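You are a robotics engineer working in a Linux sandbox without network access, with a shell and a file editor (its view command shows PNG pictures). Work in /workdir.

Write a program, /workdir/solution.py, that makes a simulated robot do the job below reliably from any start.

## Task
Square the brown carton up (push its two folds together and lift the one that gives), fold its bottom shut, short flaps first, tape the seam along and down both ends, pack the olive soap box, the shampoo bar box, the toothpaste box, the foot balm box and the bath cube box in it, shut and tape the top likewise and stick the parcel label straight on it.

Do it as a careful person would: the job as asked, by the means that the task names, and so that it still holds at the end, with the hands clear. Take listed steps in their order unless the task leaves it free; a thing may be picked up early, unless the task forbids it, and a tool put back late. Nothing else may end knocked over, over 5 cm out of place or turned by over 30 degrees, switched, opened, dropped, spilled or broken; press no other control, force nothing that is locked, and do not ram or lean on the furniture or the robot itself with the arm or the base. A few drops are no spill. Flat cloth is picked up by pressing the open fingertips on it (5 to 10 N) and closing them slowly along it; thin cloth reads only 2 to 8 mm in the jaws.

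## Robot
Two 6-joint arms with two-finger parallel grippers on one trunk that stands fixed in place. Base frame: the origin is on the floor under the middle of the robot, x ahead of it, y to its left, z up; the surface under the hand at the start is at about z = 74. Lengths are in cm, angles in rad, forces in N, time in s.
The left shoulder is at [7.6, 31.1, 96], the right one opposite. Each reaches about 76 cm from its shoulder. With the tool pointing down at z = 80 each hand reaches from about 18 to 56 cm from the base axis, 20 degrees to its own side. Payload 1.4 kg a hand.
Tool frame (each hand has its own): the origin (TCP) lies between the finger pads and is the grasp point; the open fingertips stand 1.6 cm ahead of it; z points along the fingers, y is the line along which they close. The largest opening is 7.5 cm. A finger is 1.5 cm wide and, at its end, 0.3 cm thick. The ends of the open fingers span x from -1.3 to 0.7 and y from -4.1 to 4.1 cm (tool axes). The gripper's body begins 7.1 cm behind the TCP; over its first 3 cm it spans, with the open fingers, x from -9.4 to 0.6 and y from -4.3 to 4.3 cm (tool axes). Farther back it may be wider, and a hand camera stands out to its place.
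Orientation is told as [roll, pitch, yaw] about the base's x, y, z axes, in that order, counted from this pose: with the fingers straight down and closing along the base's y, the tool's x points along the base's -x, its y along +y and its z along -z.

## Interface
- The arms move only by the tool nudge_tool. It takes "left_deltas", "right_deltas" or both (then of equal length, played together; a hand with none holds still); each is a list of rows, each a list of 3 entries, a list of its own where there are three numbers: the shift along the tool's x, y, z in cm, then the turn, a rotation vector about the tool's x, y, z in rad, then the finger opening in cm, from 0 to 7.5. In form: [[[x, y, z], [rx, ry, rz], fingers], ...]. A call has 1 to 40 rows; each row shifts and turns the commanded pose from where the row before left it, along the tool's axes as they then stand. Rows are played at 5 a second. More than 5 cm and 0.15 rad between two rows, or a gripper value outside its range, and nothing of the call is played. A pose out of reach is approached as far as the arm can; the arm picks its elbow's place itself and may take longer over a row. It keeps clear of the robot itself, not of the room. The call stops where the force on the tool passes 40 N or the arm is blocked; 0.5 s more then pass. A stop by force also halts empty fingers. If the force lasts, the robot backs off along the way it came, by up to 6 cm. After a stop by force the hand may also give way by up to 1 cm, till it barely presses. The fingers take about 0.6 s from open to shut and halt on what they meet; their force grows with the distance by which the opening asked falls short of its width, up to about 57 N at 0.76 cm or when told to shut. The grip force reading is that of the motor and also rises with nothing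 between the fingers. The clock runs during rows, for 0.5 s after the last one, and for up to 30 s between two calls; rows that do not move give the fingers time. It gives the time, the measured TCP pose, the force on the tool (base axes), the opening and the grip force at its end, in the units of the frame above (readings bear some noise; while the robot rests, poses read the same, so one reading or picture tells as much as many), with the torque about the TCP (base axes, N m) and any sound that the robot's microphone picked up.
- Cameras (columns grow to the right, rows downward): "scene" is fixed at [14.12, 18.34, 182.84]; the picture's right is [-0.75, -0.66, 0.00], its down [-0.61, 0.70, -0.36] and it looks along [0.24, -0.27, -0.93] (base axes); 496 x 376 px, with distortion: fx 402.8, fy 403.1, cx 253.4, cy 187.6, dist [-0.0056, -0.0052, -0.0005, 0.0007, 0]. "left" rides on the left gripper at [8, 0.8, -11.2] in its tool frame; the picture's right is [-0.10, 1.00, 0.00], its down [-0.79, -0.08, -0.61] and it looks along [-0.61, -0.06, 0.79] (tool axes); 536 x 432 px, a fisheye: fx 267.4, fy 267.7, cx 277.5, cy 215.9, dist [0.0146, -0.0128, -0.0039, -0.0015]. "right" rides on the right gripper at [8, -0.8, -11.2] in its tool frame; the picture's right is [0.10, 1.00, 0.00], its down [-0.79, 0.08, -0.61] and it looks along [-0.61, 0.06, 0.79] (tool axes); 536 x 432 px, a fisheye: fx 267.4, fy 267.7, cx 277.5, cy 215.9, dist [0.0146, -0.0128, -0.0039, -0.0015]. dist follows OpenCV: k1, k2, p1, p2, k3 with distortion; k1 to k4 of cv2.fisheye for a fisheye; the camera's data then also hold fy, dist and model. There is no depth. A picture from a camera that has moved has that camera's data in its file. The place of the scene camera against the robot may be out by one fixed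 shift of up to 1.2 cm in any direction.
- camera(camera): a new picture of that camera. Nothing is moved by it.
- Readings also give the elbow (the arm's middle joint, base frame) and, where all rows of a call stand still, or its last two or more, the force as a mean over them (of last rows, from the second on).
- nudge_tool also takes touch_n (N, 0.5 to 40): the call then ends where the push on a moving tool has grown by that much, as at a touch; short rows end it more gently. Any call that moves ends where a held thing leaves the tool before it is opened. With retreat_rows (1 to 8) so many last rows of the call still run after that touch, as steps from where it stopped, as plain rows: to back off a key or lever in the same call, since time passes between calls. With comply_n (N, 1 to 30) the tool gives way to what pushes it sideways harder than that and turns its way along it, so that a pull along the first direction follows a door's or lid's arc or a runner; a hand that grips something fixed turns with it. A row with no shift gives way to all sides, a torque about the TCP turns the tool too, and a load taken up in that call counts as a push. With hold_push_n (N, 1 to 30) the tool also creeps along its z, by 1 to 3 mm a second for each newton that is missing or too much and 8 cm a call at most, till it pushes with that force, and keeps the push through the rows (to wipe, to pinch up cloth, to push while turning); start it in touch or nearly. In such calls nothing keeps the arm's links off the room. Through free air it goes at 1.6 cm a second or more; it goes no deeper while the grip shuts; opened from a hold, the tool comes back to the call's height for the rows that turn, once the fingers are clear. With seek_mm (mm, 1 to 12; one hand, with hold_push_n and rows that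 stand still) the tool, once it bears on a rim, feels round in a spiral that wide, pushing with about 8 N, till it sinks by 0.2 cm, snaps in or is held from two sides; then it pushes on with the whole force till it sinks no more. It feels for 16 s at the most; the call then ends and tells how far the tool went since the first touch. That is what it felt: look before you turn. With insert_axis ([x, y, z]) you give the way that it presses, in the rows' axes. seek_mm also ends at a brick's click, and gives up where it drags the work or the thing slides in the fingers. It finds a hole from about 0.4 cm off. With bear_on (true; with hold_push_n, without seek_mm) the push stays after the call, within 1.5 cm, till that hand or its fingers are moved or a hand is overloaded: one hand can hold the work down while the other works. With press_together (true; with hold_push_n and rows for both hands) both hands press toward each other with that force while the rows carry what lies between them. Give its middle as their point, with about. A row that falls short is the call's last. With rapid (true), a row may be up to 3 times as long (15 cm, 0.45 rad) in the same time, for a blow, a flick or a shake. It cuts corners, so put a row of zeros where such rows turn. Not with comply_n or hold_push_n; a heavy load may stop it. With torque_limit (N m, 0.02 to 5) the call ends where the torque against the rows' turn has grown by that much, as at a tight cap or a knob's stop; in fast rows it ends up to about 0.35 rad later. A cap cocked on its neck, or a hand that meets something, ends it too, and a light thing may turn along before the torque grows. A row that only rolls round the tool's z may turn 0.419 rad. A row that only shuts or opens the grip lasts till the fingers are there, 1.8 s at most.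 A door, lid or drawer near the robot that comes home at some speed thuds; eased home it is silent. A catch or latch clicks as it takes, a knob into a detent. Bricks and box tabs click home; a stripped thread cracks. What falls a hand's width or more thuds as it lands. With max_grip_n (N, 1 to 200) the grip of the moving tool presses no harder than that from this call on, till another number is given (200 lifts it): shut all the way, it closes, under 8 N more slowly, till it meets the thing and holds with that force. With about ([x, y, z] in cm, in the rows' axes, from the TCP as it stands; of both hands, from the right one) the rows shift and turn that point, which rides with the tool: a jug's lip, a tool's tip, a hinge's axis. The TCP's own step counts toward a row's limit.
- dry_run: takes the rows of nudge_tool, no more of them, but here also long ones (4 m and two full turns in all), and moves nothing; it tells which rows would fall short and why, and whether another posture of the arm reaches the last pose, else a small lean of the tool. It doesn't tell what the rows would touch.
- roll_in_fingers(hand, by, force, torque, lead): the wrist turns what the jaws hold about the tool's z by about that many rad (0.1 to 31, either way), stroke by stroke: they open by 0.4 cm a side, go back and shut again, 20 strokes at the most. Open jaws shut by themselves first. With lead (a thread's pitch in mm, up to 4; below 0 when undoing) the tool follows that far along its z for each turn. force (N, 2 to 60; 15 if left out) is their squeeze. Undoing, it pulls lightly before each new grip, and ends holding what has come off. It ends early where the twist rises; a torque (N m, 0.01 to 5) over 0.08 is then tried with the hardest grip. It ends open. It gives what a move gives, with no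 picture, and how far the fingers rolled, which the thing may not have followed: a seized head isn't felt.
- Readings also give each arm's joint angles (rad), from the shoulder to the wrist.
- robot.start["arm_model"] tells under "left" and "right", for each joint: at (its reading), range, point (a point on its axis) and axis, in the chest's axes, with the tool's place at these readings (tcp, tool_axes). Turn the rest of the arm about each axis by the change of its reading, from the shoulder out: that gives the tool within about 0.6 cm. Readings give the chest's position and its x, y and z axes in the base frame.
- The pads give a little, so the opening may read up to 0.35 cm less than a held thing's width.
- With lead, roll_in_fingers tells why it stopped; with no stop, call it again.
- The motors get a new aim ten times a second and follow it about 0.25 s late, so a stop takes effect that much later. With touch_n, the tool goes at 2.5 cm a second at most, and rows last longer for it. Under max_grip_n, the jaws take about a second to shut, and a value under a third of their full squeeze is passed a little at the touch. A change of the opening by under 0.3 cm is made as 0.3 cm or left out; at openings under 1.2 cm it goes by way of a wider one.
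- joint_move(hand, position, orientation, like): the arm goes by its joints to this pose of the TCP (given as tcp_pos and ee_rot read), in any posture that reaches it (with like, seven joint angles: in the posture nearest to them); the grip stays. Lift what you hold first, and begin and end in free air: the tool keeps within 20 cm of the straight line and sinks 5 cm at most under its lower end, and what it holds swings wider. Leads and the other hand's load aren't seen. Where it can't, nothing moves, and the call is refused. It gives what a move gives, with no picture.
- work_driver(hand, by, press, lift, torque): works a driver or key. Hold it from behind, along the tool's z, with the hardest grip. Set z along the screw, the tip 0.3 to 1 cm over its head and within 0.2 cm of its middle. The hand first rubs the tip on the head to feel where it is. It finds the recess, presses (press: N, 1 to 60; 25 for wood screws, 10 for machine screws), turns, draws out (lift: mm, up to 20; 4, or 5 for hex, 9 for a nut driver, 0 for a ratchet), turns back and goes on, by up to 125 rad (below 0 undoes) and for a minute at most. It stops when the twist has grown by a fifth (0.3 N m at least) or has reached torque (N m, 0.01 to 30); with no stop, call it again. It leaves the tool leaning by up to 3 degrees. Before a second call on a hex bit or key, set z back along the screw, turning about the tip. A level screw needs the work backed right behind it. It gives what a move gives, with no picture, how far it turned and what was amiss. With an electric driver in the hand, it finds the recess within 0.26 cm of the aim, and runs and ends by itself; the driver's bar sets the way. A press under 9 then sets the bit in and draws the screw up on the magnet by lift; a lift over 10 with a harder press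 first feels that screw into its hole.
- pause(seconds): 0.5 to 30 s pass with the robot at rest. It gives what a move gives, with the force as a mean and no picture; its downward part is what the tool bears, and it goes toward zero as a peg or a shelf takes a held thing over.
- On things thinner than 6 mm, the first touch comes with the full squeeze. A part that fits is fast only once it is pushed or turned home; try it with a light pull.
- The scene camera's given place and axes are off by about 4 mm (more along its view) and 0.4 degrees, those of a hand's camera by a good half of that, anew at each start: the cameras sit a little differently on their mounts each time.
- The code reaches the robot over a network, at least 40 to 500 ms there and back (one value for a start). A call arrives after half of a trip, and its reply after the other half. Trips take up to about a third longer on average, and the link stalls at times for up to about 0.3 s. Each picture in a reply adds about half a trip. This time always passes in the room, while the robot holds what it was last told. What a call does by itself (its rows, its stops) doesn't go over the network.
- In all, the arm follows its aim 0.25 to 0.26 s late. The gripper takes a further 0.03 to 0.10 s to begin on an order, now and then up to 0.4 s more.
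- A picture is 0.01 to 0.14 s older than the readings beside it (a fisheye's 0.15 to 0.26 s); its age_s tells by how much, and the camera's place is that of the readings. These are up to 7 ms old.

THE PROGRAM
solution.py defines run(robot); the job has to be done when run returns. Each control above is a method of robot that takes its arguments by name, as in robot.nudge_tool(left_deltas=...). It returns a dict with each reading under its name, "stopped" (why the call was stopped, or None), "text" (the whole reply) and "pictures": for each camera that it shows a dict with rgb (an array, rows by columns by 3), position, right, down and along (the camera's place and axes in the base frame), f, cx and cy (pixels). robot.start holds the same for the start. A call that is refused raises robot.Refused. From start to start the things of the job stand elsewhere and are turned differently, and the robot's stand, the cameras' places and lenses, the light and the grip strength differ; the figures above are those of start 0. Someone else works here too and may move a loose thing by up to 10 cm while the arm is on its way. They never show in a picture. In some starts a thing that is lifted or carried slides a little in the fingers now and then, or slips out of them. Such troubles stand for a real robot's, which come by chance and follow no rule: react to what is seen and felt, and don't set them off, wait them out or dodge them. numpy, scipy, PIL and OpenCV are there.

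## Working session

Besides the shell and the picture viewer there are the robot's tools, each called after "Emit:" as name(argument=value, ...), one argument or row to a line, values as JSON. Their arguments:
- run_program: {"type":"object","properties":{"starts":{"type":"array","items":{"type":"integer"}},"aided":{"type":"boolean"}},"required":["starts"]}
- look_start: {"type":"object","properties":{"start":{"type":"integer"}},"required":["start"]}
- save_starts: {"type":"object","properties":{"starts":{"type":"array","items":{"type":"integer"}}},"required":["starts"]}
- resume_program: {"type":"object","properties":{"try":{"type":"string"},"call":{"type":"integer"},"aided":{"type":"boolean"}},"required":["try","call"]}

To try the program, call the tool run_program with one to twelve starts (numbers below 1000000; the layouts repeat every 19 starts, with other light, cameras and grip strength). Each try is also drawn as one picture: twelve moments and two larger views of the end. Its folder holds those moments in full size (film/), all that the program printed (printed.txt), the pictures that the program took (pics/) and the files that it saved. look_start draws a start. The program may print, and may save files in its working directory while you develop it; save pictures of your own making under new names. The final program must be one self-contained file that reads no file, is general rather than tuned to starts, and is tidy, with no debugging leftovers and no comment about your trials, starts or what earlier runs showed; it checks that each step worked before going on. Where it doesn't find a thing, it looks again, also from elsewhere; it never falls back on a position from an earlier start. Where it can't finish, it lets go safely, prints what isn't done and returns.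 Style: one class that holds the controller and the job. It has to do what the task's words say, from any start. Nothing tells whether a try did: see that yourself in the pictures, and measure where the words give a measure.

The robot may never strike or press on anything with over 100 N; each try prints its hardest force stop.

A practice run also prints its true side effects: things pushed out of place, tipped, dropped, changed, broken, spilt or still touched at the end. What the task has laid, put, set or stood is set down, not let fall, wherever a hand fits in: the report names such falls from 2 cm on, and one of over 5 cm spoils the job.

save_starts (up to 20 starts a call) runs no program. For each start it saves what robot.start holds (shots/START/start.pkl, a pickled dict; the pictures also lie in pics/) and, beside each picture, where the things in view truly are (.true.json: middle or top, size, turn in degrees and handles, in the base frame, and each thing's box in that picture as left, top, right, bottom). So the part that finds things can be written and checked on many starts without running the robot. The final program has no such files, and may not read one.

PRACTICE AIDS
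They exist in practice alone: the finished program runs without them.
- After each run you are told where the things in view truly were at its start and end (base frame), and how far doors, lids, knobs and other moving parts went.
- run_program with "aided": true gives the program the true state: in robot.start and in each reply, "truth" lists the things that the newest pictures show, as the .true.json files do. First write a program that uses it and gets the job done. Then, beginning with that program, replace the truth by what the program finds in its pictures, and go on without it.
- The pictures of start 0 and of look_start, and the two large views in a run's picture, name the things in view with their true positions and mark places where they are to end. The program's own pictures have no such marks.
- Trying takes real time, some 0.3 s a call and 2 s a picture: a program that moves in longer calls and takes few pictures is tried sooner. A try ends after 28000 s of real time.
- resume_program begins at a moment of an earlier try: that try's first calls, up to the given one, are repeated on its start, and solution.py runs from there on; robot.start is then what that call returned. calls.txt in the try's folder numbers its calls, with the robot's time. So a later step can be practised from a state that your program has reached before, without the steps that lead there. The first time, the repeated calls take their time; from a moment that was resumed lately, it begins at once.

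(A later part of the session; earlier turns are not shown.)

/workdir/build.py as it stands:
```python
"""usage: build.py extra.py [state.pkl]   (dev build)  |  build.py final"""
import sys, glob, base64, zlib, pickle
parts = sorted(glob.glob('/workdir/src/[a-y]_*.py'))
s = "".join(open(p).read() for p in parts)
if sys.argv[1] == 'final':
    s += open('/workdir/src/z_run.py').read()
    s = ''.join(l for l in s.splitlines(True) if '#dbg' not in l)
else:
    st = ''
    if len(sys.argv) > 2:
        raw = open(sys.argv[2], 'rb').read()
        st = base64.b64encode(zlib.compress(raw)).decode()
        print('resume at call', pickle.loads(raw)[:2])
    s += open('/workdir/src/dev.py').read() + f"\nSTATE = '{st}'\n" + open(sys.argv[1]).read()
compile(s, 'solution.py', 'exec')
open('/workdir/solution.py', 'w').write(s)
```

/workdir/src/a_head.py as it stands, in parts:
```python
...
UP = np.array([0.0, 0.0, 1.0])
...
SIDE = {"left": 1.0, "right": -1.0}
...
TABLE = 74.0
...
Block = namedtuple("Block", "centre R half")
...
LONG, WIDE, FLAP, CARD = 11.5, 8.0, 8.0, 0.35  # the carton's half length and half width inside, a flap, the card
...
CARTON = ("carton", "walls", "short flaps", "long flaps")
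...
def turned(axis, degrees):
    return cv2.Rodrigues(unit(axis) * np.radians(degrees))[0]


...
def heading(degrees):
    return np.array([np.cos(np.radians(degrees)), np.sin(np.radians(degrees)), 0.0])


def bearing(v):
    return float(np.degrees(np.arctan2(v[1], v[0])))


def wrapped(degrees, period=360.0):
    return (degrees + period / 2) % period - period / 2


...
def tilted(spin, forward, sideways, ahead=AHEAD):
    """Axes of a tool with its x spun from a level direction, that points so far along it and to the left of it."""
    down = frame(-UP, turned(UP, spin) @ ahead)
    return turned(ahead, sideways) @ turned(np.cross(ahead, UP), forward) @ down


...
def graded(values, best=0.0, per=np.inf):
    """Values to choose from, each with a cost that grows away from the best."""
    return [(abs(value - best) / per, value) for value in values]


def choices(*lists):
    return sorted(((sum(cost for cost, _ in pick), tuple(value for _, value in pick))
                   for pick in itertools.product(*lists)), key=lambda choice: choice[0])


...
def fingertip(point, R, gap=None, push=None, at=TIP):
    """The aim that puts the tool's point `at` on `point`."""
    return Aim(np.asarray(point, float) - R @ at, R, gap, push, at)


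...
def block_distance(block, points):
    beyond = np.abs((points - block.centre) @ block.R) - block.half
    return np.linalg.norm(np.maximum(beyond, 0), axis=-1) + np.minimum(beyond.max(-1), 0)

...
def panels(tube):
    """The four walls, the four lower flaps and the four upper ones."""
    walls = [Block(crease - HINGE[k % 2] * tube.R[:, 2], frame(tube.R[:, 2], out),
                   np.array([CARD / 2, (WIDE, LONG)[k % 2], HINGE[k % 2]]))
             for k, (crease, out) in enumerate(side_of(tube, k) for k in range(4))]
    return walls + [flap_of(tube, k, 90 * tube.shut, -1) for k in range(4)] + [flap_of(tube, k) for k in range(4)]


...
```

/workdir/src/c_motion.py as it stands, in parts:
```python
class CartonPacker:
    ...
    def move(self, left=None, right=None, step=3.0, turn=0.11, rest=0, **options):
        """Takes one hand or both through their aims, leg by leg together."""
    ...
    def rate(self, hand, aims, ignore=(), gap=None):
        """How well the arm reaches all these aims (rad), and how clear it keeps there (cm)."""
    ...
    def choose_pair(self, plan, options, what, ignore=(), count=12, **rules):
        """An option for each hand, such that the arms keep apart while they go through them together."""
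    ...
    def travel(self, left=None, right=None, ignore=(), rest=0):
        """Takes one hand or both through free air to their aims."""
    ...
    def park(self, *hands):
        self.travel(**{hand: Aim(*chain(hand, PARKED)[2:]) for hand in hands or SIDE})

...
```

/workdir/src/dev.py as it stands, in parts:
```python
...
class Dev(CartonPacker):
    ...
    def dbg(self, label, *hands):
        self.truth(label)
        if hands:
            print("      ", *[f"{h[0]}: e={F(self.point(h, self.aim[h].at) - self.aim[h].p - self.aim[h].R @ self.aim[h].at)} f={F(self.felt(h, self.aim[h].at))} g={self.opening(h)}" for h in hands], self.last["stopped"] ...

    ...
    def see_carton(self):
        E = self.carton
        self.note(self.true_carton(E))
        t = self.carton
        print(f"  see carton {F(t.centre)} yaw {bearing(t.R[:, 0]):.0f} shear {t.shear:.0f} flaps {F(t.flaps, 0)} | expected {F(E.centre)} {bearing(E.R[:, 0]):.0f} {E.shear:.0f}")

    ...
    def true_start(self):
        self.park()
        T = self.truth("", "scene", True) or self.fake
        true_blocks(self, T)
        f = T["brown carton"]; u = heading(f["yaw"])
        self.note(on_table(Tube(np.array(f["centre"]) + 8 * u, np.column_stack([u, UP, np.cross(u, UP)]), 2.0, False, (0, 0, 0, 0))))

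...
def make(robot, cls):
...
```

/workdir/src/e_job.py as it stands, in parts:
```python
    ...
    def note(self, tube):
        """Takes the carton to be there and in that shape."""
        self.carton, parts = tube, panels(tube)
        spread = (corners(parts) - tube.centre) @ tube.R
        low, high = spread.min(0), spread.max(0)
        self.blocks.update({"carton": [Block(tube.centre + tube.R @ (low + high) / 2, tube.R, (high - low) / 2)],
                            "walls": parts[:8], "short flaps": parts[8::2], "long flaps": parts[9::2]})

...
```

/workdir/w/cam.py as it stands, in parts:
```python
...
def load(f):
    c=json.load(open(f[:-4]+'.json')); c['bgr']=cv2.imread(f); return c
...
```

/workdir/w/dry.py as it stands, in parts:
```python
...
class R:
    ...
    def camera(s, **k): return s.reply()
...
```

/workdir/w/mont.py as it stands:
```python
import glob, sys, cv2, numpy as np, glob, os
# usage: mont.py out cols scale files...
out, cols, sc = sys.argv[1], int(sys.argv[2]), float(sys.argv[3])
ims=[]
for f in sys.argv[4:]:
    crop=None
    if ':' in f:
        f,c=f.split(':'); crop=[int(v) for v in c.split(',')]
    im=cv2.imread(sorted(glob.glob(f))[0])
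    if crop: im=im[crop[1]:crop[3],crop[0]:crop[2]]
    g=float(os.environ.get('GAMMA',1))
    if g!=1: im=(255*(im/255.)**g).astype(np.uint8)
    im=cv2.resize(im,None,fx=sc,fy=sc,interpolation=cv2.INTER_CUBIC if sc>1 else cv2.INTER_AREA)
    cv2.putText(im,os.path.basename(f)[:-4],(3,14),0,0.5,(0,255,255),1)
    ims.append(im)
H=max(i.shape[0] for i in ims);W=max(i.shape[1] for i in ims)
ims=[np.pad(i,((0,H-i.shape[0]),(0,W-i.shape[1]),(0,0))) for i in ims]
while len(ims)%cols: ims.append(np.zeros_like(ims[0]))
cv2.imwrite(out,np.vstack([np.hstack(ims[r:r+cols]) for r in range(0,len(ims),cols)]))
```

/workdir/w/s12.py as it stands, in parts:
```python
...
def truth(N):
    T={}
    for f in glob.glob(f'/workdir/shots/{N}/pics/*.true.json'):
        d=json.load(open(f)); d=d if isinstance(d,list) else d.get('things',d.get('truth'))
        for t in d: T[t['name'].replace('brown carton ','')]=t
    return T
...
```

View /workdir/w/rect.png

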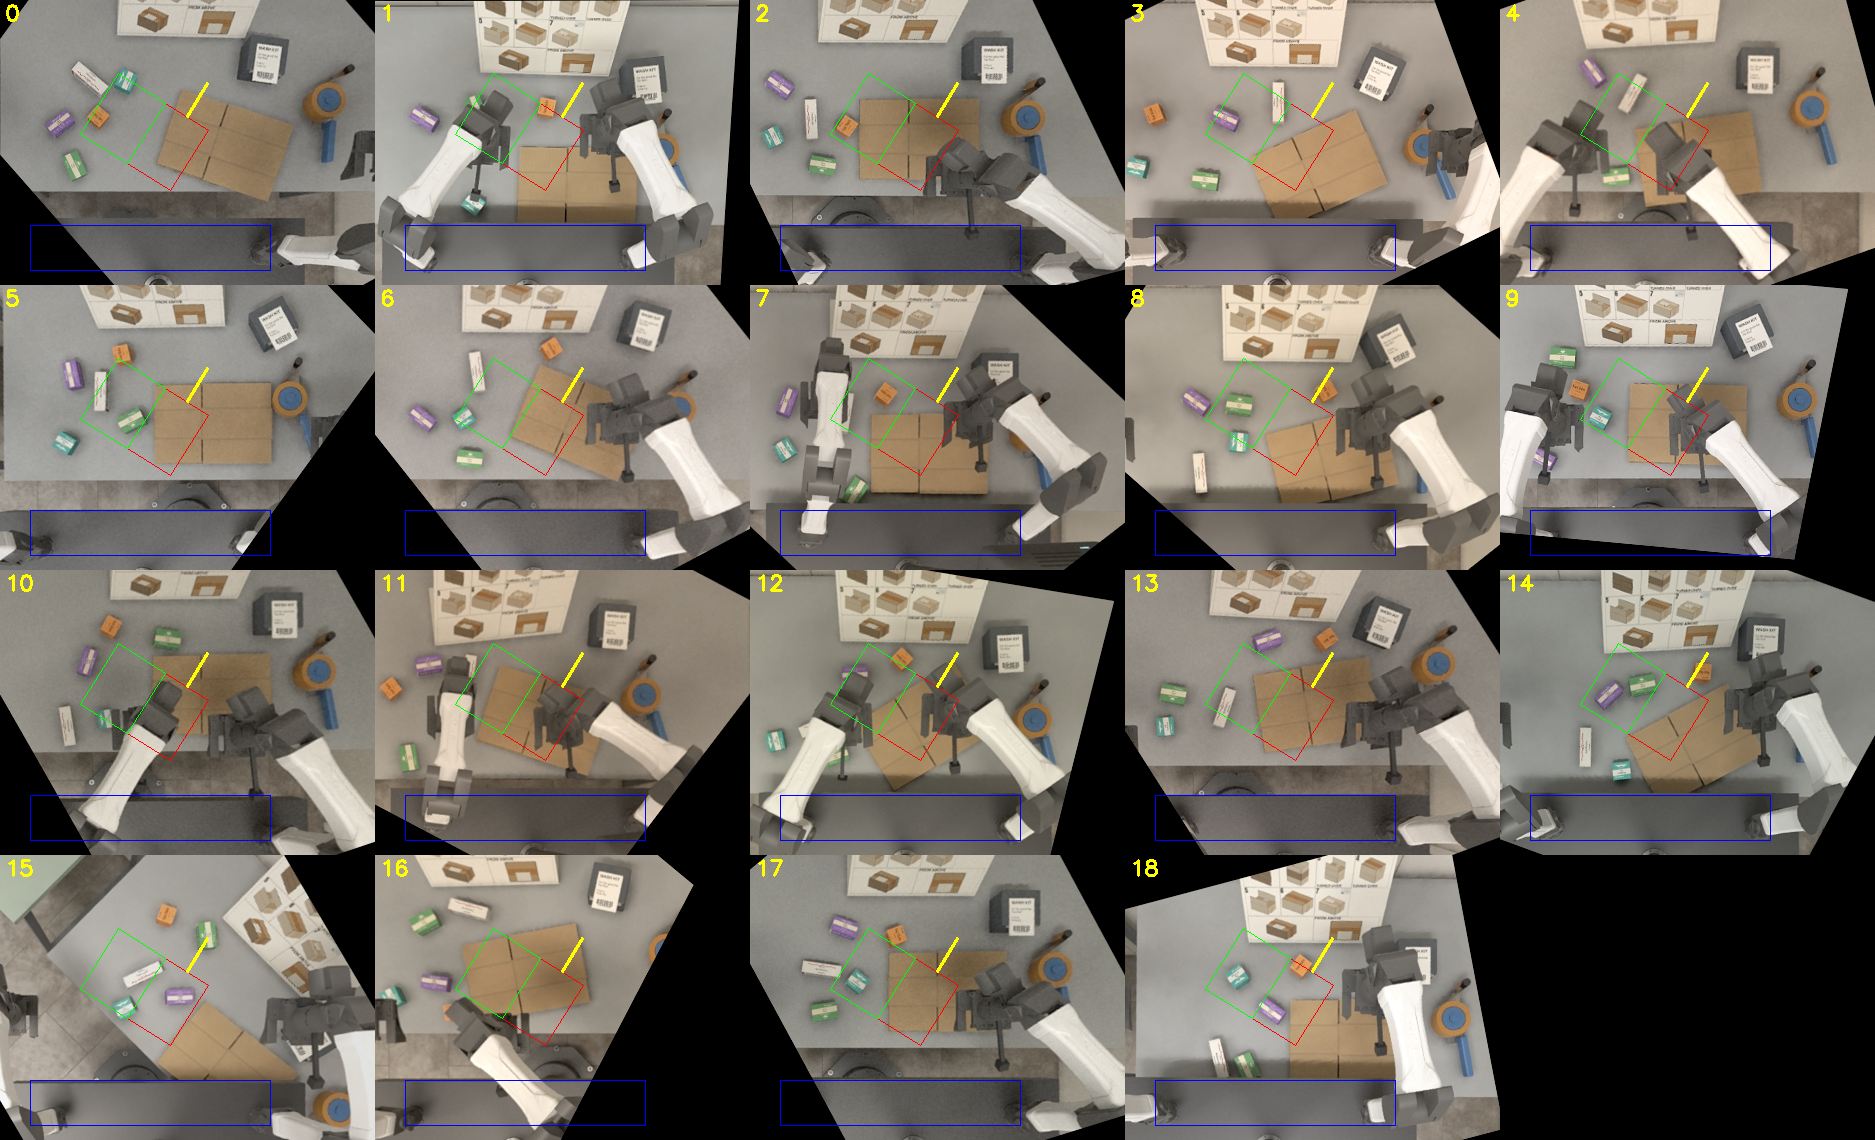

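```bash
cd /workdir/w && python3 -c "
from s12 import truth
import numpy as np
for N in range(19):
    T=truth(N); o=[]
    f=T.get('brown carton')
    if f:
        u=np.array([np.cos(np.radians(f['yaw'])),np.sin(np.radians(f['yaw']))]); c=np.array(f['centre'][:2])+8*u; o.append('flat %.0f %.0f y%.0f'%(*c,f['yaw']))
    for k,t in T.items():
        if 'box' in k or 'gun' in k or 'parcel' in k or 'leaf' in k or 'feeder' in k or 'card' in k: o.append('%s %.0f %.0f y%.0f'%(k[:4] if 'box' in k else k.split()[-1],*t['centre'][:2],t['yaw']))
    print(N,' | '.join(o))
"; python3 -c "
import json
d=json.load(open('/workdir/shots/0/pics/000_scene.true.json'))
for t in d['things']: print(t)
" | cut -c1-260 | head -8
```

```text
0 flat 40 -24 y-109 | oliv 33 25 y24 | sham 61 9 y154 | toot 62 20 y-130 | foot 49 18 y49 | bath 47 30 y-52 | label 64 -34 y-98 | gun 50 -56 y-4
1 flat 28 -16 y-92 | oliv 53 17 y-159 | sham 22 17 y-127 | toot 43 14 y101 | foot 53 -6 y-11 | bath 50 34 y-122 | label 59 -37 y-84
2 flat 44 -5 y-90 | oliv 35 27 y-101 | sham 44 42 y-156 | toot 50 30 y-177 | foot 48 19 y-34 | bath 61 40 y54 | label 66 -25 y-90
3 flat 32 -13 y-66 | oliv 28 24 y-98 | sham 33 46 y-104 | toot 54 0 y0 | foot 50 40 y21 | bath 48 17 y-114 | label 60 -31 y-114 | gun 36 -48 y22 | feeder 62 -32 y-114
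4 flat 36 -16 y-82 | oliv 30 10 y96 | sham 35 21 y-177 | toot 57 5 y-29 | foot 36 31 y107 | bath 64 18 y-143 | label 62 -35 y-91
5 flat 44 -20 y-90 | oliv 45 6 y-65 | sham 38 28 y-122 | toot 54 16 y179 | foot 66 9 y12 | bath 60 26 y12 | label 72 -41 y-62 | gun 48 -47 y16
6 flat 44 -18 y-113 | oliv 32 19 y82 | sham 45 21 y-57 | toot 61 16 y8 | foot 68 -8 y33 | bath 45 34 y52 | label 72 -36 y-106
7 flat 34 -10 y-90 | oliv 21 15 y146 | sham 35 38 y32 | toot 47 18 y171 | foot 53 5 y54 | bath 50 37 y-21 | label 56 -30 y-90
8 flat 31 -18 y-76 | oliv 48 12 y81 | sham 36 12 y173 | toot 26 25 y5 | foot 53 -16 y30 | bath 49 26 y54 | label 65 -36 y-63
9 flat 43 -12 y-92 | oliv 65 29 y84 | sham 45 16 y61 | toot 48 36 y-96 | foot 54 23 y-109 | bath 32 36 y62 | label 69 -32 y-66
10 flat 49 -20 y-90 | oliv 67 -5 y80 | sham 41 15 y-173 | toot 39 27 y-172 | foot 71 13 y151 | bath 60 21 y161 | label 71 -40 y-90
11 oliv 27 38 y-171 | sham 38 25 y52 | toot 54 19 y-9 | foot 49 44 y39 | bath 57 32 y100 | label 66 -27 y-95 | gun 43 -39 y17
12 flat 38 -7 y-58 | oliv 28 22 y109 | sham 32 41 y-169 | toot 38 27 y115 | foot 59 0 y45 | bath 54 15 y93 | label 59 -33 y-87
13 flat 45 -14 y-82 | oliv 49 33 y-101 | sham 38 36 y-175 | toot 44 16 y161 | foot 67 -17 y125 | bath 66 2 y-72 | label 68 -33 y-111
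14 flat 32 -15 y-62 | oliv 52 2 y100 | sham 24 9 y96 | toot 31 21 y179 | foot 56 -17 y84 | bath 48 13 y-47 | label 63 -35 y-93
15 flat 20 -24 y-129 | oliv 63 -17 y-175 | sham 39 9 y115 | toot 50 3 y-65 | foot 69 -4 y-19 | bath 43 -8 y92 | label 28 -47 y-149 | feeder 30 -49 y-149
16 oliv 67 32 y117 | sham 42 42 y-154 | toot 71 17 y75 | foot 37 22 y-80 | bath 47 28 y-98 | label 74 -28 y-102
17 flat 44 -15 y-90 | oliv 37 26 y-82 | sham 47 15 y52 | toot 51 27 y82 | foot 62 2 y-160 | bath 65 19 y-110 | label 66 -35 y-90
18 flat 29 -25 y-90 | oliv 20 8 y22 | sham 49 11 y-55 | toot 22 17 y14 | foot 52 -9 y-37 | bath 38 0 y54 | label 51 -45 y-90
{'name': 'brown carton', 'centre': [43.1, -16.4, 74.2], 'size': [23.0, 10.1, 0.4], 'yaw': -109.0, 'tilt': 0, 'foot_top_z': [74.0, 74.3]}
{'name': 'olive soap box', 'centre': [33.4, 25.3, 75.5], 'size': [8.2, 5.4, 3.0], 'yaw': 24.0, 'tilt': 0, 'foot_top_z': [74.0, 77.0], 'box': [157, 292, 196, 324]}
{'name': 'brown carton inside', 'top': [38.8, -14.9, 82.3], 'size': [21.8, 14.8], 'yaw': -109.0}
{'name': 'shampoo bar box', 'centre': [60.9, 8.6, 75.5], 'size': [5.8, 5.6, 3.0], 'yaw': 154.0, 'tilt': 0, 'foot_top_z': [74.0, 77.0], 'box': [135, 180, 163, 209]}
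{'name': 'toothpaste box', 'centre': [61.5, 20.3, 75.5], 'size': [12.5, 3.6, 3.0], 'yaw': -130.0, 'tilt': 0, 'foot_top_z': [74.0, 77.0], 'box': [92, 212, 141, 234]}
{'name': 'foot balm box', 'centre': [49.1, 17.6, 75.8], 'size': [5.2, 5.0, 3.6], 'yaw': 49.0, 'tilt': 0, 'foot_top_z': [74.0, 77.6], 'box': [144, 234, 167, 257]}
{'name': 'bath cube box', 'centre': [47.0, 30.0, 75.6], 'size': [8.5, 4.6, 3.2], 'yaw': -52.0, 'tilt': 0, 'foot_top_z': [74.0, 77.2], 'box': [113, 268, 140, 304]}
{'name': 'parcel label', 'centre': [63.9, -34.3, 81.5], 'size': [7.6, 11.4, 0.0], 'yaw': -98.0, 'tilt': 0, 'foot_top_z': [81.4, 81.6], 'box': [221, 61, 264, 99]}
```

```bash
cd /workdir && cat > src/h_clear.py <<'EOF'

    # ---------------------------------------------------------------- making room

    def room(self, points, ignore=()):
        """The least distance of these points from the things."""
        return min(block_distance(block, points).min() for name, blocks in self.blocks.items()
                   if name not in (*ignore, "robot") for block in blocks)

    def slide_flat(self, place, yaw):
        """Presses on the flat carton with both hands and slides it to a place, round what is in the way."""
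        start = self.carton
        shift, swing = np.array([*(place - start.centre[:2]), 0.0]), wrapped(yaw - bearing(start.R[:, 0]))

        def slid(x, y, turn):
            return start._replace(centre=start.centre + shift * [x, y, 0], R=turned(UP, turn * swing) @ start.R)

        def way(via):
            return [slid(*shares) for shares in (*np.linspace(0, via, 4)[1:], *np.linspace(via, 1, 4)[1:])]

        def worth(via):
            rooms = [min(self.room(outline(panels(tube)), CARTON), 3.0) for tube in way(via)]
            return sum(rooms) - np.abs(np.array(via) - 0.5).sum()

        stages = way(max(itertools.product((0.5, 0.0, 1.0), repeat=3), key=worth))

        def plan(hand, along, *posture):
            def pressing(tube, z, push):
                spot = np.array([*(tube.centre - SIDE[hand] * along * tube.R[:, 0])[:2], TABLE + 3 * CARD + z])
                R = tube.R @ start.R.T @ tilted(*posture, heading(-40 * SIDE[hand]))
                return fingertip(spot, R, 2.0, -push * UP)

            return [pressing(start, 4, 0), pressing(start, 0, 7), *(pressing(tube, 0, 7) for tube in stages),
                    pressing(stages[-1], 0, 0), pressing(stages[-1], 4, 0)]

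        options = choices(graded((8, 12, 16), 12, 30), graded((0, 180)), graded(range(0, 51, 10), 0, 60), graded((0,)))
        chosen = self.choose_pair(plan, options, "slide the flat carton", CARTON, need=0.0, enough=0.0)
        aims = {hand: plan(hand, *chosen[hand]) for hand in SIDE}
        self.travel(**{hand: aims[hand][0] for hand in SIDE})
        self.move(**{hand: aims[hand][1] for hand in SIDE}, step=1.5)
        self.dbg("pressed", *SIDE)  #dbg
        self.move(**{hand: aims[hand][2:-2] for hand in SIDE}, step=1.5, rest=2)
        self.dbg("slid", *SIDE)  #dbg
        self.move(**{hand: aims[hand][-2:] for hand in SIDE}, step=1.5)
        self.note(stages[-1])
EOF
cat >> src/a_head.py <<'EOF'

def outline(blocks, step=2.0):
    """Points along all edges of these blocks."""
    points = []
    for block in blocks:
        for axis in range(3):
            line = np.linspace(-1, 1, int(2 * block.half[axis] / step) + 2)
            grid = np.meshgrid(*(line if k == axis else (-1, 1) for k in range(3)))
            points.append(block.centre + (np.stack(grid, -1).reshape(-1, 3) * block.half) @ block.R.T)
    return np.vstack(points)

EOF
cat > w/e39.py <<'EOF'

def run(robot):
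    c, stage = make(robot, Dev)
    c.true_start()
    c.blocks["leaflet"] = [Block(np.array([72.0, -5, 87]), np.eye(3), np.array([12.0, 30, 14]))]
    log = []
    def shoot(hand):
        r = c.robot.camera(camera=hand)
        log.append((hand, {k: v for k, v in r.items() if k not in ("pictures",)}, c.sent[hand]))
    rng = np.random.default_rng(3)
    centre = c.carton.centre
    for hand in SIDE:
        n = 0
        for _ in range(400):
            R = tilted(rng.uniform(0, 360), rng.uniform(-20, 55), rng.uniform(-35, 35), heading(-35 * SIDE[hand]))
            look = R @ np.array([-0.61, 0, 0.79])
            if look[2] > -0.6: continue
            target = centre + np.array([rng.uniform(-5, 5), rng.uniform(0, 15) * SIDE[hand], 0])
            aim = fingertip(target - rng.uniform(24, 32) * look, R, 7.5, None, np.array([8.0, 0, -11.2]))
            reach, clear = c.rate(hand, [aim])
            if reach < 0.1 or clear < 3: continue
            c.travel(**{hand: aim}, rest=2); shoot(hand); n += 1
            if n == 12: break
        c.park(hand)
    pickle.dump(log, open("log.pkl", "wb"))
    c.slide_flat(np.array([42.0, -9.0]), -90)
    c.park(); c.see_carton()
EOF
python3 build.py w/e39.py && for n in 18 4 0 5; do python3 w/dry.py $n 2>&1 | tail -4; done; rm -f log.pkl; ls runs/071_start17/pics | head -8
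```

```text
       l: e=(0.0 -0.0 0.0) f=(-0.0 -0.0 -7.0) g=2.0 r: e=(-0.0 -0.0 0.0) f=(0.0 0.0 -7.0) g=2.0 
       l: e=(0.0 0.0 0.0) f=(-0.0 -0.0 -7.0) g=2.0 r: e=(-0.0 -0.0 0.0) f=(0.0 -0.0 -7.0) g=2.0 
  see carton (42.0 -9.0 74.6) yaw -90 shear 2 flaps (0 0 0 0) | expected (42.0 -9.0 74.6) -90 2
calls 32 time 109
       l: e=(-0.0 0.0 0.0) f=(0.0 -0.0 -7.0) g=2.0 r: e=(-0.0 -0.0 0.0) f=(0.0 -0.0 -7.0) g=2.0 
       l: e=(0.0 0.0 0.0) f=(0.0 0.0 -7.0) g=2.0 r: e=(-0.0 -0.0 0.0) f=(0.0 0.0 -7.0) g=2.0 
  see carton (42.0 -9.0 74.6) yaw -90 shear 2 flaps (0 0 0 0) | expected (42.0 -9.0 74.6) -90 2
calls 32 time 113
       l: e=(0.0 -0.0 -0.0) f=(-0.0 0.0 -7.0) g=2.0 r: e=(-0.0 -0.0 0.0) f=(0.0 -0.0 -7.0) g=2.0 
       l: e=(-0.0 0.0 -0.0) f=(-0.0 0.0 -7.0) g=2.0 r: e=(-0.0 0.0 0.0) f=(0.0 -0.0 -7.0) g=2.0 
  see carton (42.0 -9.0 74.6) yaw -90 shear 2 flaps (0 0 0 0) | expected (42.0 -9.0 74.6) -90 2
calls 32 time 110
       l: e=(0.0 0.0 -0.0) f=(0.0 -0.0 -7.0) g=2.0 r: e=(-0.0 -0.0 0.0) f=(0.0 0.0 -7.0) g=2.0 
       l: e=(0.0 0.0 -0.0) f=(0.0 -0.0 -7.0) g=2.0 r: e=(-0.0 -0.0 0.0) f=(0.0 -0.0 -7.0) g=2.0 
  see carton (42.0 -9.0 74.6) yaw -90 shear 2 flaps (0 0 0 0) | expected (42.0 -9.0 74.6) -90 2
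calls 32 time 107
378_scene.json
378_scene.png
383_scene.json
383_scene.png
386_scene.json
386_scene.png
387_right.json
387_right.png
```

Emit:
run_program(
  starts=[18,4,0,5],
  aided=true,
)

```text
start 18: the program ran to its end; ended at 124 s after 58 calls; force stops 0; side effects: none; picture: runs/072_start18/film.png
truly, at the start (base frame, cm): brown carton middle [29.0, -17.0, 74.2], turned -90.0 degrees; olive soap box middle [19.8, 8.0, 75.5], turned 22.0 degrees; brown carton inside top [24.5, -17.0, 82.3], turned -90.0 degrees; shampoo bar box middle [48.9, 11.4, 75.5], turned -55.0 degrees; toothpaste box middle [22.4, 17.0, 75.5], turned 14.0 degrees; foot balm box middle [52.3, -9.2, 75.8], turned -37.0 degrees; bath cube box middle [38.0, 0.4, 75.6], turned 54.0 degrees; parcel label middle [51.0, -45.0, 81.5], turned -90.0 degrees; brown carton back wall middle [29.0, -33.0, 75.1], turned to 178.0 degrees (shut 90.0, open 0.0); brown carton back top flap middle [38.1, -33.0, 75.1], turned to 0.0 degrees (shut 90.0, open 0.0); brown carton left wall middle [29.0, -13.5, 74.8], turned to 2.0 degrees (shut 90.0, open 0.0); brown carton front top flap middle [38.1, -17.0, 74.2], turned to 0.0 degrees (shut 90.0, open 0.0); brown carton left top flap middle [37.7, -13.5, 74.8], turned to 0.0 degrees (shut 90.0, open 0.0); brown carton back bottom flap middle [19.9, -33.0, 75.1], turned to 0.0 degrees (shut 90.0, open 0.0); brown carton front bottom flap middle [19.9, -17.0, 74.2], turned to 0.0 degrees (shut 90.0, open 0.0); brown carton left bottom flap middle [20.3, -13.5, 74.8], turned to 0.0 degrees (shut 90.0, open 0.0)
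truly, at the end (base frame, cm): brown carton middle [39.7, -4.8, 74.2], turned -90.0 degrees; olive soap box middle [19.8, 8.0, 75.5], turned 22.0 degrees; brown carton inside top [35.2, -4.8, 82.3], turned -90.0 degrees; shampoo bar box middle [48.9, 11.4, 75.5], turned -55.0 degrees; toothpaste box middle [22.4, 17.0, 75.5], turned 14.0 degrees; foot balm box middle [56.1, -8.6, 75.8], turned -67.0 degrees; bath cube box middle [41.3, 10.9, 75.6], turned 90.0 degrees; parcel label middle [51.0, -45.0, 81.5], turned -90.0 degrees; blue tape gun middle [31.9, -58.6, 76.9], turned 10.0 degrees
truly, parts that move: brown carton back wall turns from 90 (shut) to 0 (open) degrees: 178 at the start, 178 to 178 on the way, 178 at the end; brown carton back top flap turns from 90 (shut) to 0 (open) degrees: 0 at the start, 0 to 0 on the way, 0 at the end; brown carton left wall turns from 90 (shut) to 0 (open) degrees: 2 at the start, 2 to 2 on the way, 2 at the end; brown carton front top flap turns from 90 (shut) to 0 (open) degrees: 0 at the start, 0 to 0.1 on the way, 0.1 at the end; brown carton left top flap turns from 90 (shut) to 0 (open) degrees: 0 at the start, 0 to 0 on the way, -0 at the end; brown carton back bottom flap turns from 90 (shut) to 0 (open) degrees: 0 at the start, 0 to 0 on the way, 0 at the end; brown carton front bottom flap turns from 90 (shut) to 0 (open) degrees: 0 at the start, 0 to 0 on the way, 0 at the end; brown carton left bottom flap turns from 90 (shut) to 0 (open) degrees: 0 at the start, 0 to 0 on the way, 0 at the end
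   pair slide the flat carton -1.1 {'left': (8, 180, 10, 0), 'right': (16, 180, 0, 0)} ['(0.08 0.28)', '(0.71 1.15)']
  T54 pressed wall=2  ([29.0, -17.0, 74.2], -90.0, 0) 
       l: e=(-0.5 0.5 0.7) f=(0.8 -1.4 -9.7) g=1.99 r: e=(-0.3 0.4 0.2) f=(-0.0 -1.1 -9.3) g=1.99 
  T55 slid wall=2  ([39.5, -5.0, 74.2], -90.0, 0) 
       l: e=(-1.5 -2.0 0.2) f=(2.2 2.8 -7.3) g=2.02 r: e=(-1.0 -1.0 0.2) f=(0.4 1.5 -7.7) g=1.99 
  see carton (39.7 -12.8 74.6) yaw -90 shear 2 flaps (0 0 0 0) | expected (42.0 -9.0 74.6) -90 2

start 4: the program ran to its end; ended at 150 s after 58 calls; force stops 0; side effects: none; picture: runs/072_start4/film.png
truly, at the start (base frame, cm): brown carton middle [34.8, -8.5, 74.2], turned -82.0 degrees; olive soap box middle [30.2, 10.1, 75.5], turned 96.0 degrees; brown carton inside top [30.4, -9.2, 82.3], turned -82.0 degrees; shampoo bar box middle [34.7, 20.8, 75.5], turned -177.0 degrees; toothpaste box middle [57.1, 4.9, 75.5], turned -29.0 degrees; foot balm box middle [36.3, 31.1, 75.8], turned 107.0 degrees; bath cube box middle [63.8, 17.7, 75.6], turned -143.0 degrees; parcel label middle [61.6, -34.8, 81.5], turned -91.0 degrees; brown carton left bottom flap middle [25.7, -6.3, 74.8], turned to 0.0 degrees (shut 90.0, open 0.0); brown carton front bottom flap middle [25.8, -9.9, 74.2], turned to 0.0 degrees (shut 90.0, open 0.0); brown carton left wall middle [34.3, -5.1, 74.8], turned to 2.0 degrees (shut 90.0, open 0.0); brown carton back bottom flap middle [28.1, -25.7, 75.1], turned to 0.0 degrees (shut 90.0, open 0.0); brown carton left top flap middle [43.0, -3.8, 74.8], turned to 0.0 degrees (shut 90.0, open 0.0); brown carton back wall middle [37.2, -24.3, 75.1], turned to 178.0 degrees (shut 90.0, open 0.0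); brown carton front top flap middle [43.9, -7.2, 74.2], turned to 0.0 degrees (shut 90.0, open 0.0); brown carton back top flap middle [46.2, -23.0, 75.1], turned to 0.0 degrees (shut 90.0, open 0.0)
truly, at the end (base frame, cm): brown carton middle [39.9, -3.3, 74.2], turned -88.0 degrees; olive soap box middle [30.6, 11.6, 75.5], turned 92.0 degrees; brown carton inside top [35.5, -3.5, 82.3], turned -88.0 degrees; shampoo bar box middle [34.7, 20.8, 75.5], turned -177.0 degrees; toothpaste box middle [58.1, 5.9, 75.5], turned -42.0 degrees; foot balm box middle [36.3, 31.1, 75.8], turned 107.0 degrees; bath cube box middle [63.8, 17.7, 75.6], turned -143.0 degrees; parcel label middle [61.6, -34.8, 81.5], turned -91.0 degrees
truly, parts that move: brown carton left bottom flap turns from 90 (shut) to 0 (open) degrees: 0 at the start, 0 to 0 on the way, -0 at the end; brown carton front bottom flap turns from 90 (shut) to 0 (open) degrees: 0 at the start, 0 to 0 on the way, 0 at the end; brown carton left wall turns from 90 (shut) to 0 (open) degrees: 2 at the start, 2 to 2 on the way, 2 at the end; brown carton back bottom flap turns from 90 (shut) to 0 (open) degrees: 0 at the start, 0 to 0 on the way, 0 at the end; brown carton left top flap turns from 90 (shut) to 0 (open) degrees: 0 at the start, 0 to 0 on the way, 0 at the end; brown carton back wall turns from 90 (shut) to 0 (open) degrees: 178 at the start, 178 to 178 on the way, 178 at the end; brown carton front top flap turns from 90 (shut) to 0 (open) degrees: 0 at the start, 0 to 0.1 on the way, 0.1 at the end; brown carton back top flap turns from 90 (shut) to 0 (open) degrees: 0 at the start, 0 to 0 on the way, 0 at the end
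   pair slide the flat carton -0.0 {'left': (12, 180, 0, 0), 'right': (12, 180, 0, 0)} ['(0.38 1.15)', '(0.68 1.15)']
  T54 pressed wall=2  ([34.8, -8.5, 74.2], -82.0, 0) 
       l: e=(0.1 0.2 -0.1) f=(-0.1 -0.2 -6.7) g=2.02 r: e=(-0.1 0.1 0.1) f=(0.3 -0.4 -8.2) g=2.0 
  T55 slid wall=2  ([39.9, -3.4, 74.2], -88.0, 0) 
       l: e=(-0.8 -1.0 -0.2) f=(1.3 1.5 -6.4) g=2.02 r: e=(-1.3 -1.3 0.1) f=(0.9 1.8 -7.5) g=2.02 
  see carton (40.2 -11.3 74.6) yaw -88 shear 2 flaps (0 0 0 0) | expected (42.0 -9.0 74.6) -90 2

start 0: the program ran to its end; ended at 127 s after 58 calls; force stops 0; side effects: none; picture: runs/072_start0/film.png
truly, at the start (base frame, cm): brown carton middle [43.1, -16.4, 74.2], turned -109.0 degrees; olive soap box middle [33.4, 25.3, 75.5], turned 24.0 degrees; brown carton inside top [38.8, -14.9, 82.3], turned -109.0 degrees; shampoo bar box middle [60.9, 8.6, 75.5], turned 154.0 degrees; toothpaste box middle [61.5, 20.3, 75.5], turned -130.0 degrees; foot balm box middle [49.1, 17.6, 75.8], turned 49.0 degrees; bath cube box middle [47.0, 30.0, 75.6], turned -52.0 degrees; parcel label middle [63.9, -34.3, 81.5], turned -98.0 degrees; brown carton right bottom flap middle [28.5, -32.0, 74.5], turned to -0.0 degrees (shut 90.0, open 0.0); brown carton back bottom flap middle [29.3, -28.6, 75.1], turned to 0.0 degrees (shut 90.0, open 0.0); brown carton back wall middle [37.9, -31.5, 75.1], turned to 178.0 degrees (shut 90.0, open 0.0); brown carton back top flap middle [46.6, -34.5, 75.1], turned to 0.0 degrees (shut 90.0, open 0.0); blue tape gun middle [49.9, -55.6, 76.9], turned -4.0 degrees; brown carton front bottom flap middle [34.4, -13.4, 74.2], turned to 0.0 degrees (shut 90.0, open 0.0)
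truly, at the end (base frame, cm): olive soap box middle [33.4, 25.3, 75.5], turned 24.0 degrees; brown carton inside top [39.0, -4.8, 82.3], turned -98.0 degrees; shampoo bar box middle [60.9, 8.6, 75.5], turned 154.0 degrees; toothpaste box middle [61.5, 20.3, 75.5], turned -130.0 degrees; foot balm box middle [49.1, 17.6, 75.8], turned 49.0 degrees; bath cube box middle [47.0, 30.0, 75.6], turned -52.0 degrees; parcel label middle [63.9, -34.3, 81.5], turned -98.0 degrees
truly, parts that move: brown carton right bottom flap turns from 90 (shut) to 0 (open) degrees: -0 at the start, -0 to -0 on the way, -0 at the end; brown carton back bottom flap turns from 90 (shut) to 0 (open) degrees: 0 at the start, 0 to 0 on the way, 0 at the end; brown carton back wall turns from 90 (shut) to 0 (open) degrees: 178 at the start, 178 to 178 on the way, 178 at the end; brown carton back top flap turns from 90 (shut) to 0 (open) degrees: 0 at the start, 0 to 0 on the way, 0 at the end; brown carton front bottom flap turns from 90 (shut) to 0 (open) degrees: 0 at the start, 0 to 0 on the way, 0 at the end; brown carton left bottom flap turns from 90 (shut) to 0 (open) degrees: 0 at the start, 0 to 0 on the way, 0 at the end; brown carton left wall turns from 90 (shut) to 0 (open) degrees: 2 at the start, 2 to 2 on the way, 2 at the end; brown carton left top flap turns from 90 (shut) to 0 (open) degrees: 0 at the start, 0 to 0 on the way, 0 at the end
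   pair slide the flat carton -0.5 {'left': (12, 180, 30, 0), 'right': (12, 180, 0, 0)} ['(0.48 0.78)', '(0.71 1.15)']
  T54 pressed wall=2   ('in', [38.9, -14.9, 82.3], -109.0)
       l: e=(-1.0 1.3 0.7) f=(3.2 -3.2 -12.6) g=1.96 r: e=(-0.3 0.2 0.1) f=(0.4 -0.7 -8.1) g=2.02 
  T55 slid wall=2   ('in', [38.9, -5.2, 82.3], -98.0)
       l: e=(0.1 -2.2 0.6) f=(-0.2 2.9 -5.9) g=1.96 r: e=(-1.0 -1.8 0.2) f=(0.5 2.6 -7.5) g=2.01 
  see carton (42.0 -9.0 74.6) yaw -98 shear 2 flaps (0 0 0 0) | expected (42.0 -9.0 74.6) -90 2

start 5: the program ran to its end; ended at 114 s after 58 calls; force stops 0; side effects: none; picture: runs/072_start5/film.png
truly, at the start (base frame, cm): brown carton middle [44.0, -12.0, 74.2], turned -90.0 degrees; olive soap box middle [44.8, 6.3, 75.5], turned -65.0 degrees; brown carton inside top [39.5, -12.0, 82.3], turned -90.0 degrees; shampoo bar box middle [37.7, 28.2, 75.5], turned -122.0 degrees; toothpaste box middle [54.5, 16.3, 75.5], turned 179.0 degrees; foot balm box middle [66.4, 9.1, 75.8], turned 12.0 degrees; bath cube box middle [59.9, 25.6, 75.6], turned 12.0 degrees; parcel label middle [72.4, -41.0, 81.5], turned -62.0 degrees; blue tape gun middle [47.9, -46.9, 76.9], turned 16.0 degrees; brown carton right bottom flap middle [35.2, -31.5, 74.5], turned to -0.0 degrees (shut 90.0, open 0.0); brown carton right wall middle [44.0, -31.5, 74.5], turned to 2.0 degrees (shut 90.0, open 0.0); brown carton back bottom flap middle [34.9, -28.0, 75.1], turned to 0.0 degrees (shut 90.0, open 0.0); brown carton back wall middle [44.0, -28.0, 75.1], turned to 178.0 degrees (shut 90.0, open 0.0); brown carton back top flap middle [53.1, -28.0, 75.1], turned to 0.0 degrees (shut 90.0, open 0.0)
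truly, at the end (base frame, cm): olive soap box middle [45.4, 11.5, 75.5], turned -79.0 degrees; brown carton inside top [38.6, -4.5, 82.3], turned -90.0 degrees; shampoo bar box middle [37.7, 28.2, 75.5], turned -122.0 degrees; toothpaste box middle [54.5, 16.3, 75.5], turned 179.0 degrees; foot balm box middle [66.4, 9.1, 75.8], turned 12.0 degrees; bath cube box middle [59.9, 25.6, 75.6], turned 12.0 degrees; parcel label middle [72.4, -41.0, 81.5], turned -62.0 degrees
truly, parts that move: brown carton right bottom flap turns from 90 (shut) to 0 (open) degrees: -0 at the start, -0 to -0 on the way, -0 at the end; brown carton right wall turns from 90 (shut) to 0 (open) degrees: 2 at the start, 2 to 2 on the way, 2 at the end; brown carton back bottom flap turns from 90 (shut) to 0 (open) degrees: 0 at the start, 0 to 0 on the way, 0 at the end; brown carton back wall turns from 90 (shut) to 0 (open) degrees: 178 at the start, 178 to 178 on the way, 178 at the end; brown carton back top flap turns from 90 (shut) to 0 (open) degrees: 0 at the start, 0 to 0 on the way, -0 at the end; brown carton left bottom flap turns from 90 (shut) to 0 (open) degrees: 0 at the start, 0 to 0 on the way, 0 at the end; brown carton left wall turns from 90 (shut) to 0 (open) degrees: 2 at the start, 2 to 2 on the way, 2 at the end; brown carton front bottom flap turns from 90 (shut) to 0 (open) degrees: 0 at the start, 0 to 0 on the way, 0 at the end
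   pair slide the flat carton -0.63 {'left': (8, 180, 30, 0), 'right': (12, 180, 0, 0)} ['(0.55 0.78)', '(0.68 1.15)']
  T54 pressed wall=2   ('in', [39.5, -12.0, 82.3], -90.0)
       l: e=(-1.1 1.1 0.4) f=(3.3 -3.1 -12.0) g=1.95 r: e=(-0.4 0.0 0.1) f=(0.4 -0.4 -7.7) g=2.02 
  T55 slid wall=2   ('in', [38.6, -4.7, 82.3], -89.0)
       l: e=(0.0 -1.5 0.3) f=(-0.2 2.1 -5.5) g=1.95 r: e=(0.6 -1.5 0.2) f=(-0.8 2.4 -7.3) g=2.02 
  see carton (42.0 -9.0 74.6) yaw -90 shear 2 flaps (0 0 0 0) | expected (42.0 -9.0 74.6) -90 2
```

```bash
ls -la --time-style=full-iso /workdir/runs | tail -5
```

```text
drwxr-xr-x  4 agent agent 4096 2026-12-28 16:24:14.020465833 +0000 071_start17
drwxr-xr-x  4 agent agent 4096 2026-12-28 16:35:20.868486452 +0000 072_start0
drwxr-xr-x  4 agent agent 4096 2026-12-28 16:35:26.892486638 +0000 072_start18
drwxr-xr-x  4 agent agent 4096 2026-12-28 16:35:44.560487184 +0000 072_start4
drwxr-xr-x  4 agent agent 4096 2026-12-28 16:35:10.092486118 +0000 072_start5
```

```bash
cd /workdir
ls runs/072_start0 runs/072_start0/pics | head -20; python3 w/mont.py w/m.png 4 0.85 "runs/072_start0/pics/00[4-7]_left.png" "runs/072_start4/pics/02[0-3]_right.png" "runs/072_start18/pics/00[4-7]_left.png"; cat runs/072_start0/pics/005_left.json
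```

```text
runs/072_start0:
calls.txt
film
film.png
log.pkl
pics
printed.txt
solution.py

runs/072_start0/pics:
000_left.json
000_left.png
000_right.json
000_right.png
000_scene.json
000_scene.png
002_scene.json
002_scene.png
005_left.json
005_left.png
{"position": [30.69, 8.07, 94.61], "right": [0.6783, -0.4165, 0.6054], "down": [-0.7019, -0.611, 0.3661], "along": [0.2174, -0.6733, -0.7068], "f": 267.4, "cx": 277.5, "cy": 215.9, "fy": 267.7, "dist": [0.0146, -0.0128, -0.0039, -0.0015], "model": "fisheye", "age_s": 0.206}Traceback (most recent call last):
  File "/workdir/w/mont.py", line 9, in <module>
    im=cv2.imread(sorted(glob.glob(f))[0])
                  ~~~~~~~~~~~~~~~~~~~~^^^
IndexError: list index out of range
```

```bash
cd /workdir && ls runs/072_start0/pics | grep png | tr '\n' ' '; cat w/mont.py; A=($(ls runs/072_start0/pics/*_left.png)); B=($(ls runs/072_start4/pics/*_right.png)); C=($(ls runs/072_start18/pics/*_left.png)); python3 w/mont.py w/m.png 4 0.85 ${A[@]:1:4} ${B[@]:1:4} ${C[@]:5:4}
```

```text
000_left.png 000_right.png 000_scene.png 002_scene.png 005_left.png 007_left.png 010_left.png 012_left.png 015_left.png 017_left.png 020_left.png 023_left.png 025_left.png 027_left.png 030_left.png 033_left.png 037_right.png 040_right.png 042_right.png 045_right.png 047_right.png 050_right.png 052_right.png 055_right.png 057_right.png 060_right.png 062_right.png 065_right.png 076_scene.png import glob, sys, cv2, numpy as np, glob, os
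# usage: mont.py out cols scale files...
out, cols, sc = sys.argv[1], int(sys.argv[2]), float(sys.argv[3])
ims=[]
for f in sys.argv[4:]:
    crop=None
    if ':' in f:
        f,c=f.split(':'); crop=[int(v) for v in c.split(',')]
    im=cv2.imread(sorted(glob.glob(f))[0])
    if crop: im=im[crop[1]:crop[3],crop[0]:crop[2]]
    g=float(os.environ.get('GAMMA',1))
    if g!=1: im=(255*(im/255.)**g).astype(np.uint8)
    im=cv2.resize(im,None,fx=sc,fy=sc,interpolation=cv2.INTER_CUBIC if sc>1 else cv2.INTER_AREA)
    cv2.putText(im,os.path.basename(f)[:-4],(3,14),0,0.5,(0,255,255),1)
    ims.append(im)
H=max(i.shape[0] for i in ims);W=max(i.shape[1] for i in ims)
ims=[np.pad(i,((0,H-i.shape[0]),(0,W-i.shape[1]),(0,0))) for i in ims]
while len(ims)%cols: ims.append(np.zeros_like(ims[0]))
cv2.imwrite(out,np.vstack([np.hstack(ims[r:r+cols]) for r in range(0,len(ims),cols)]))
```

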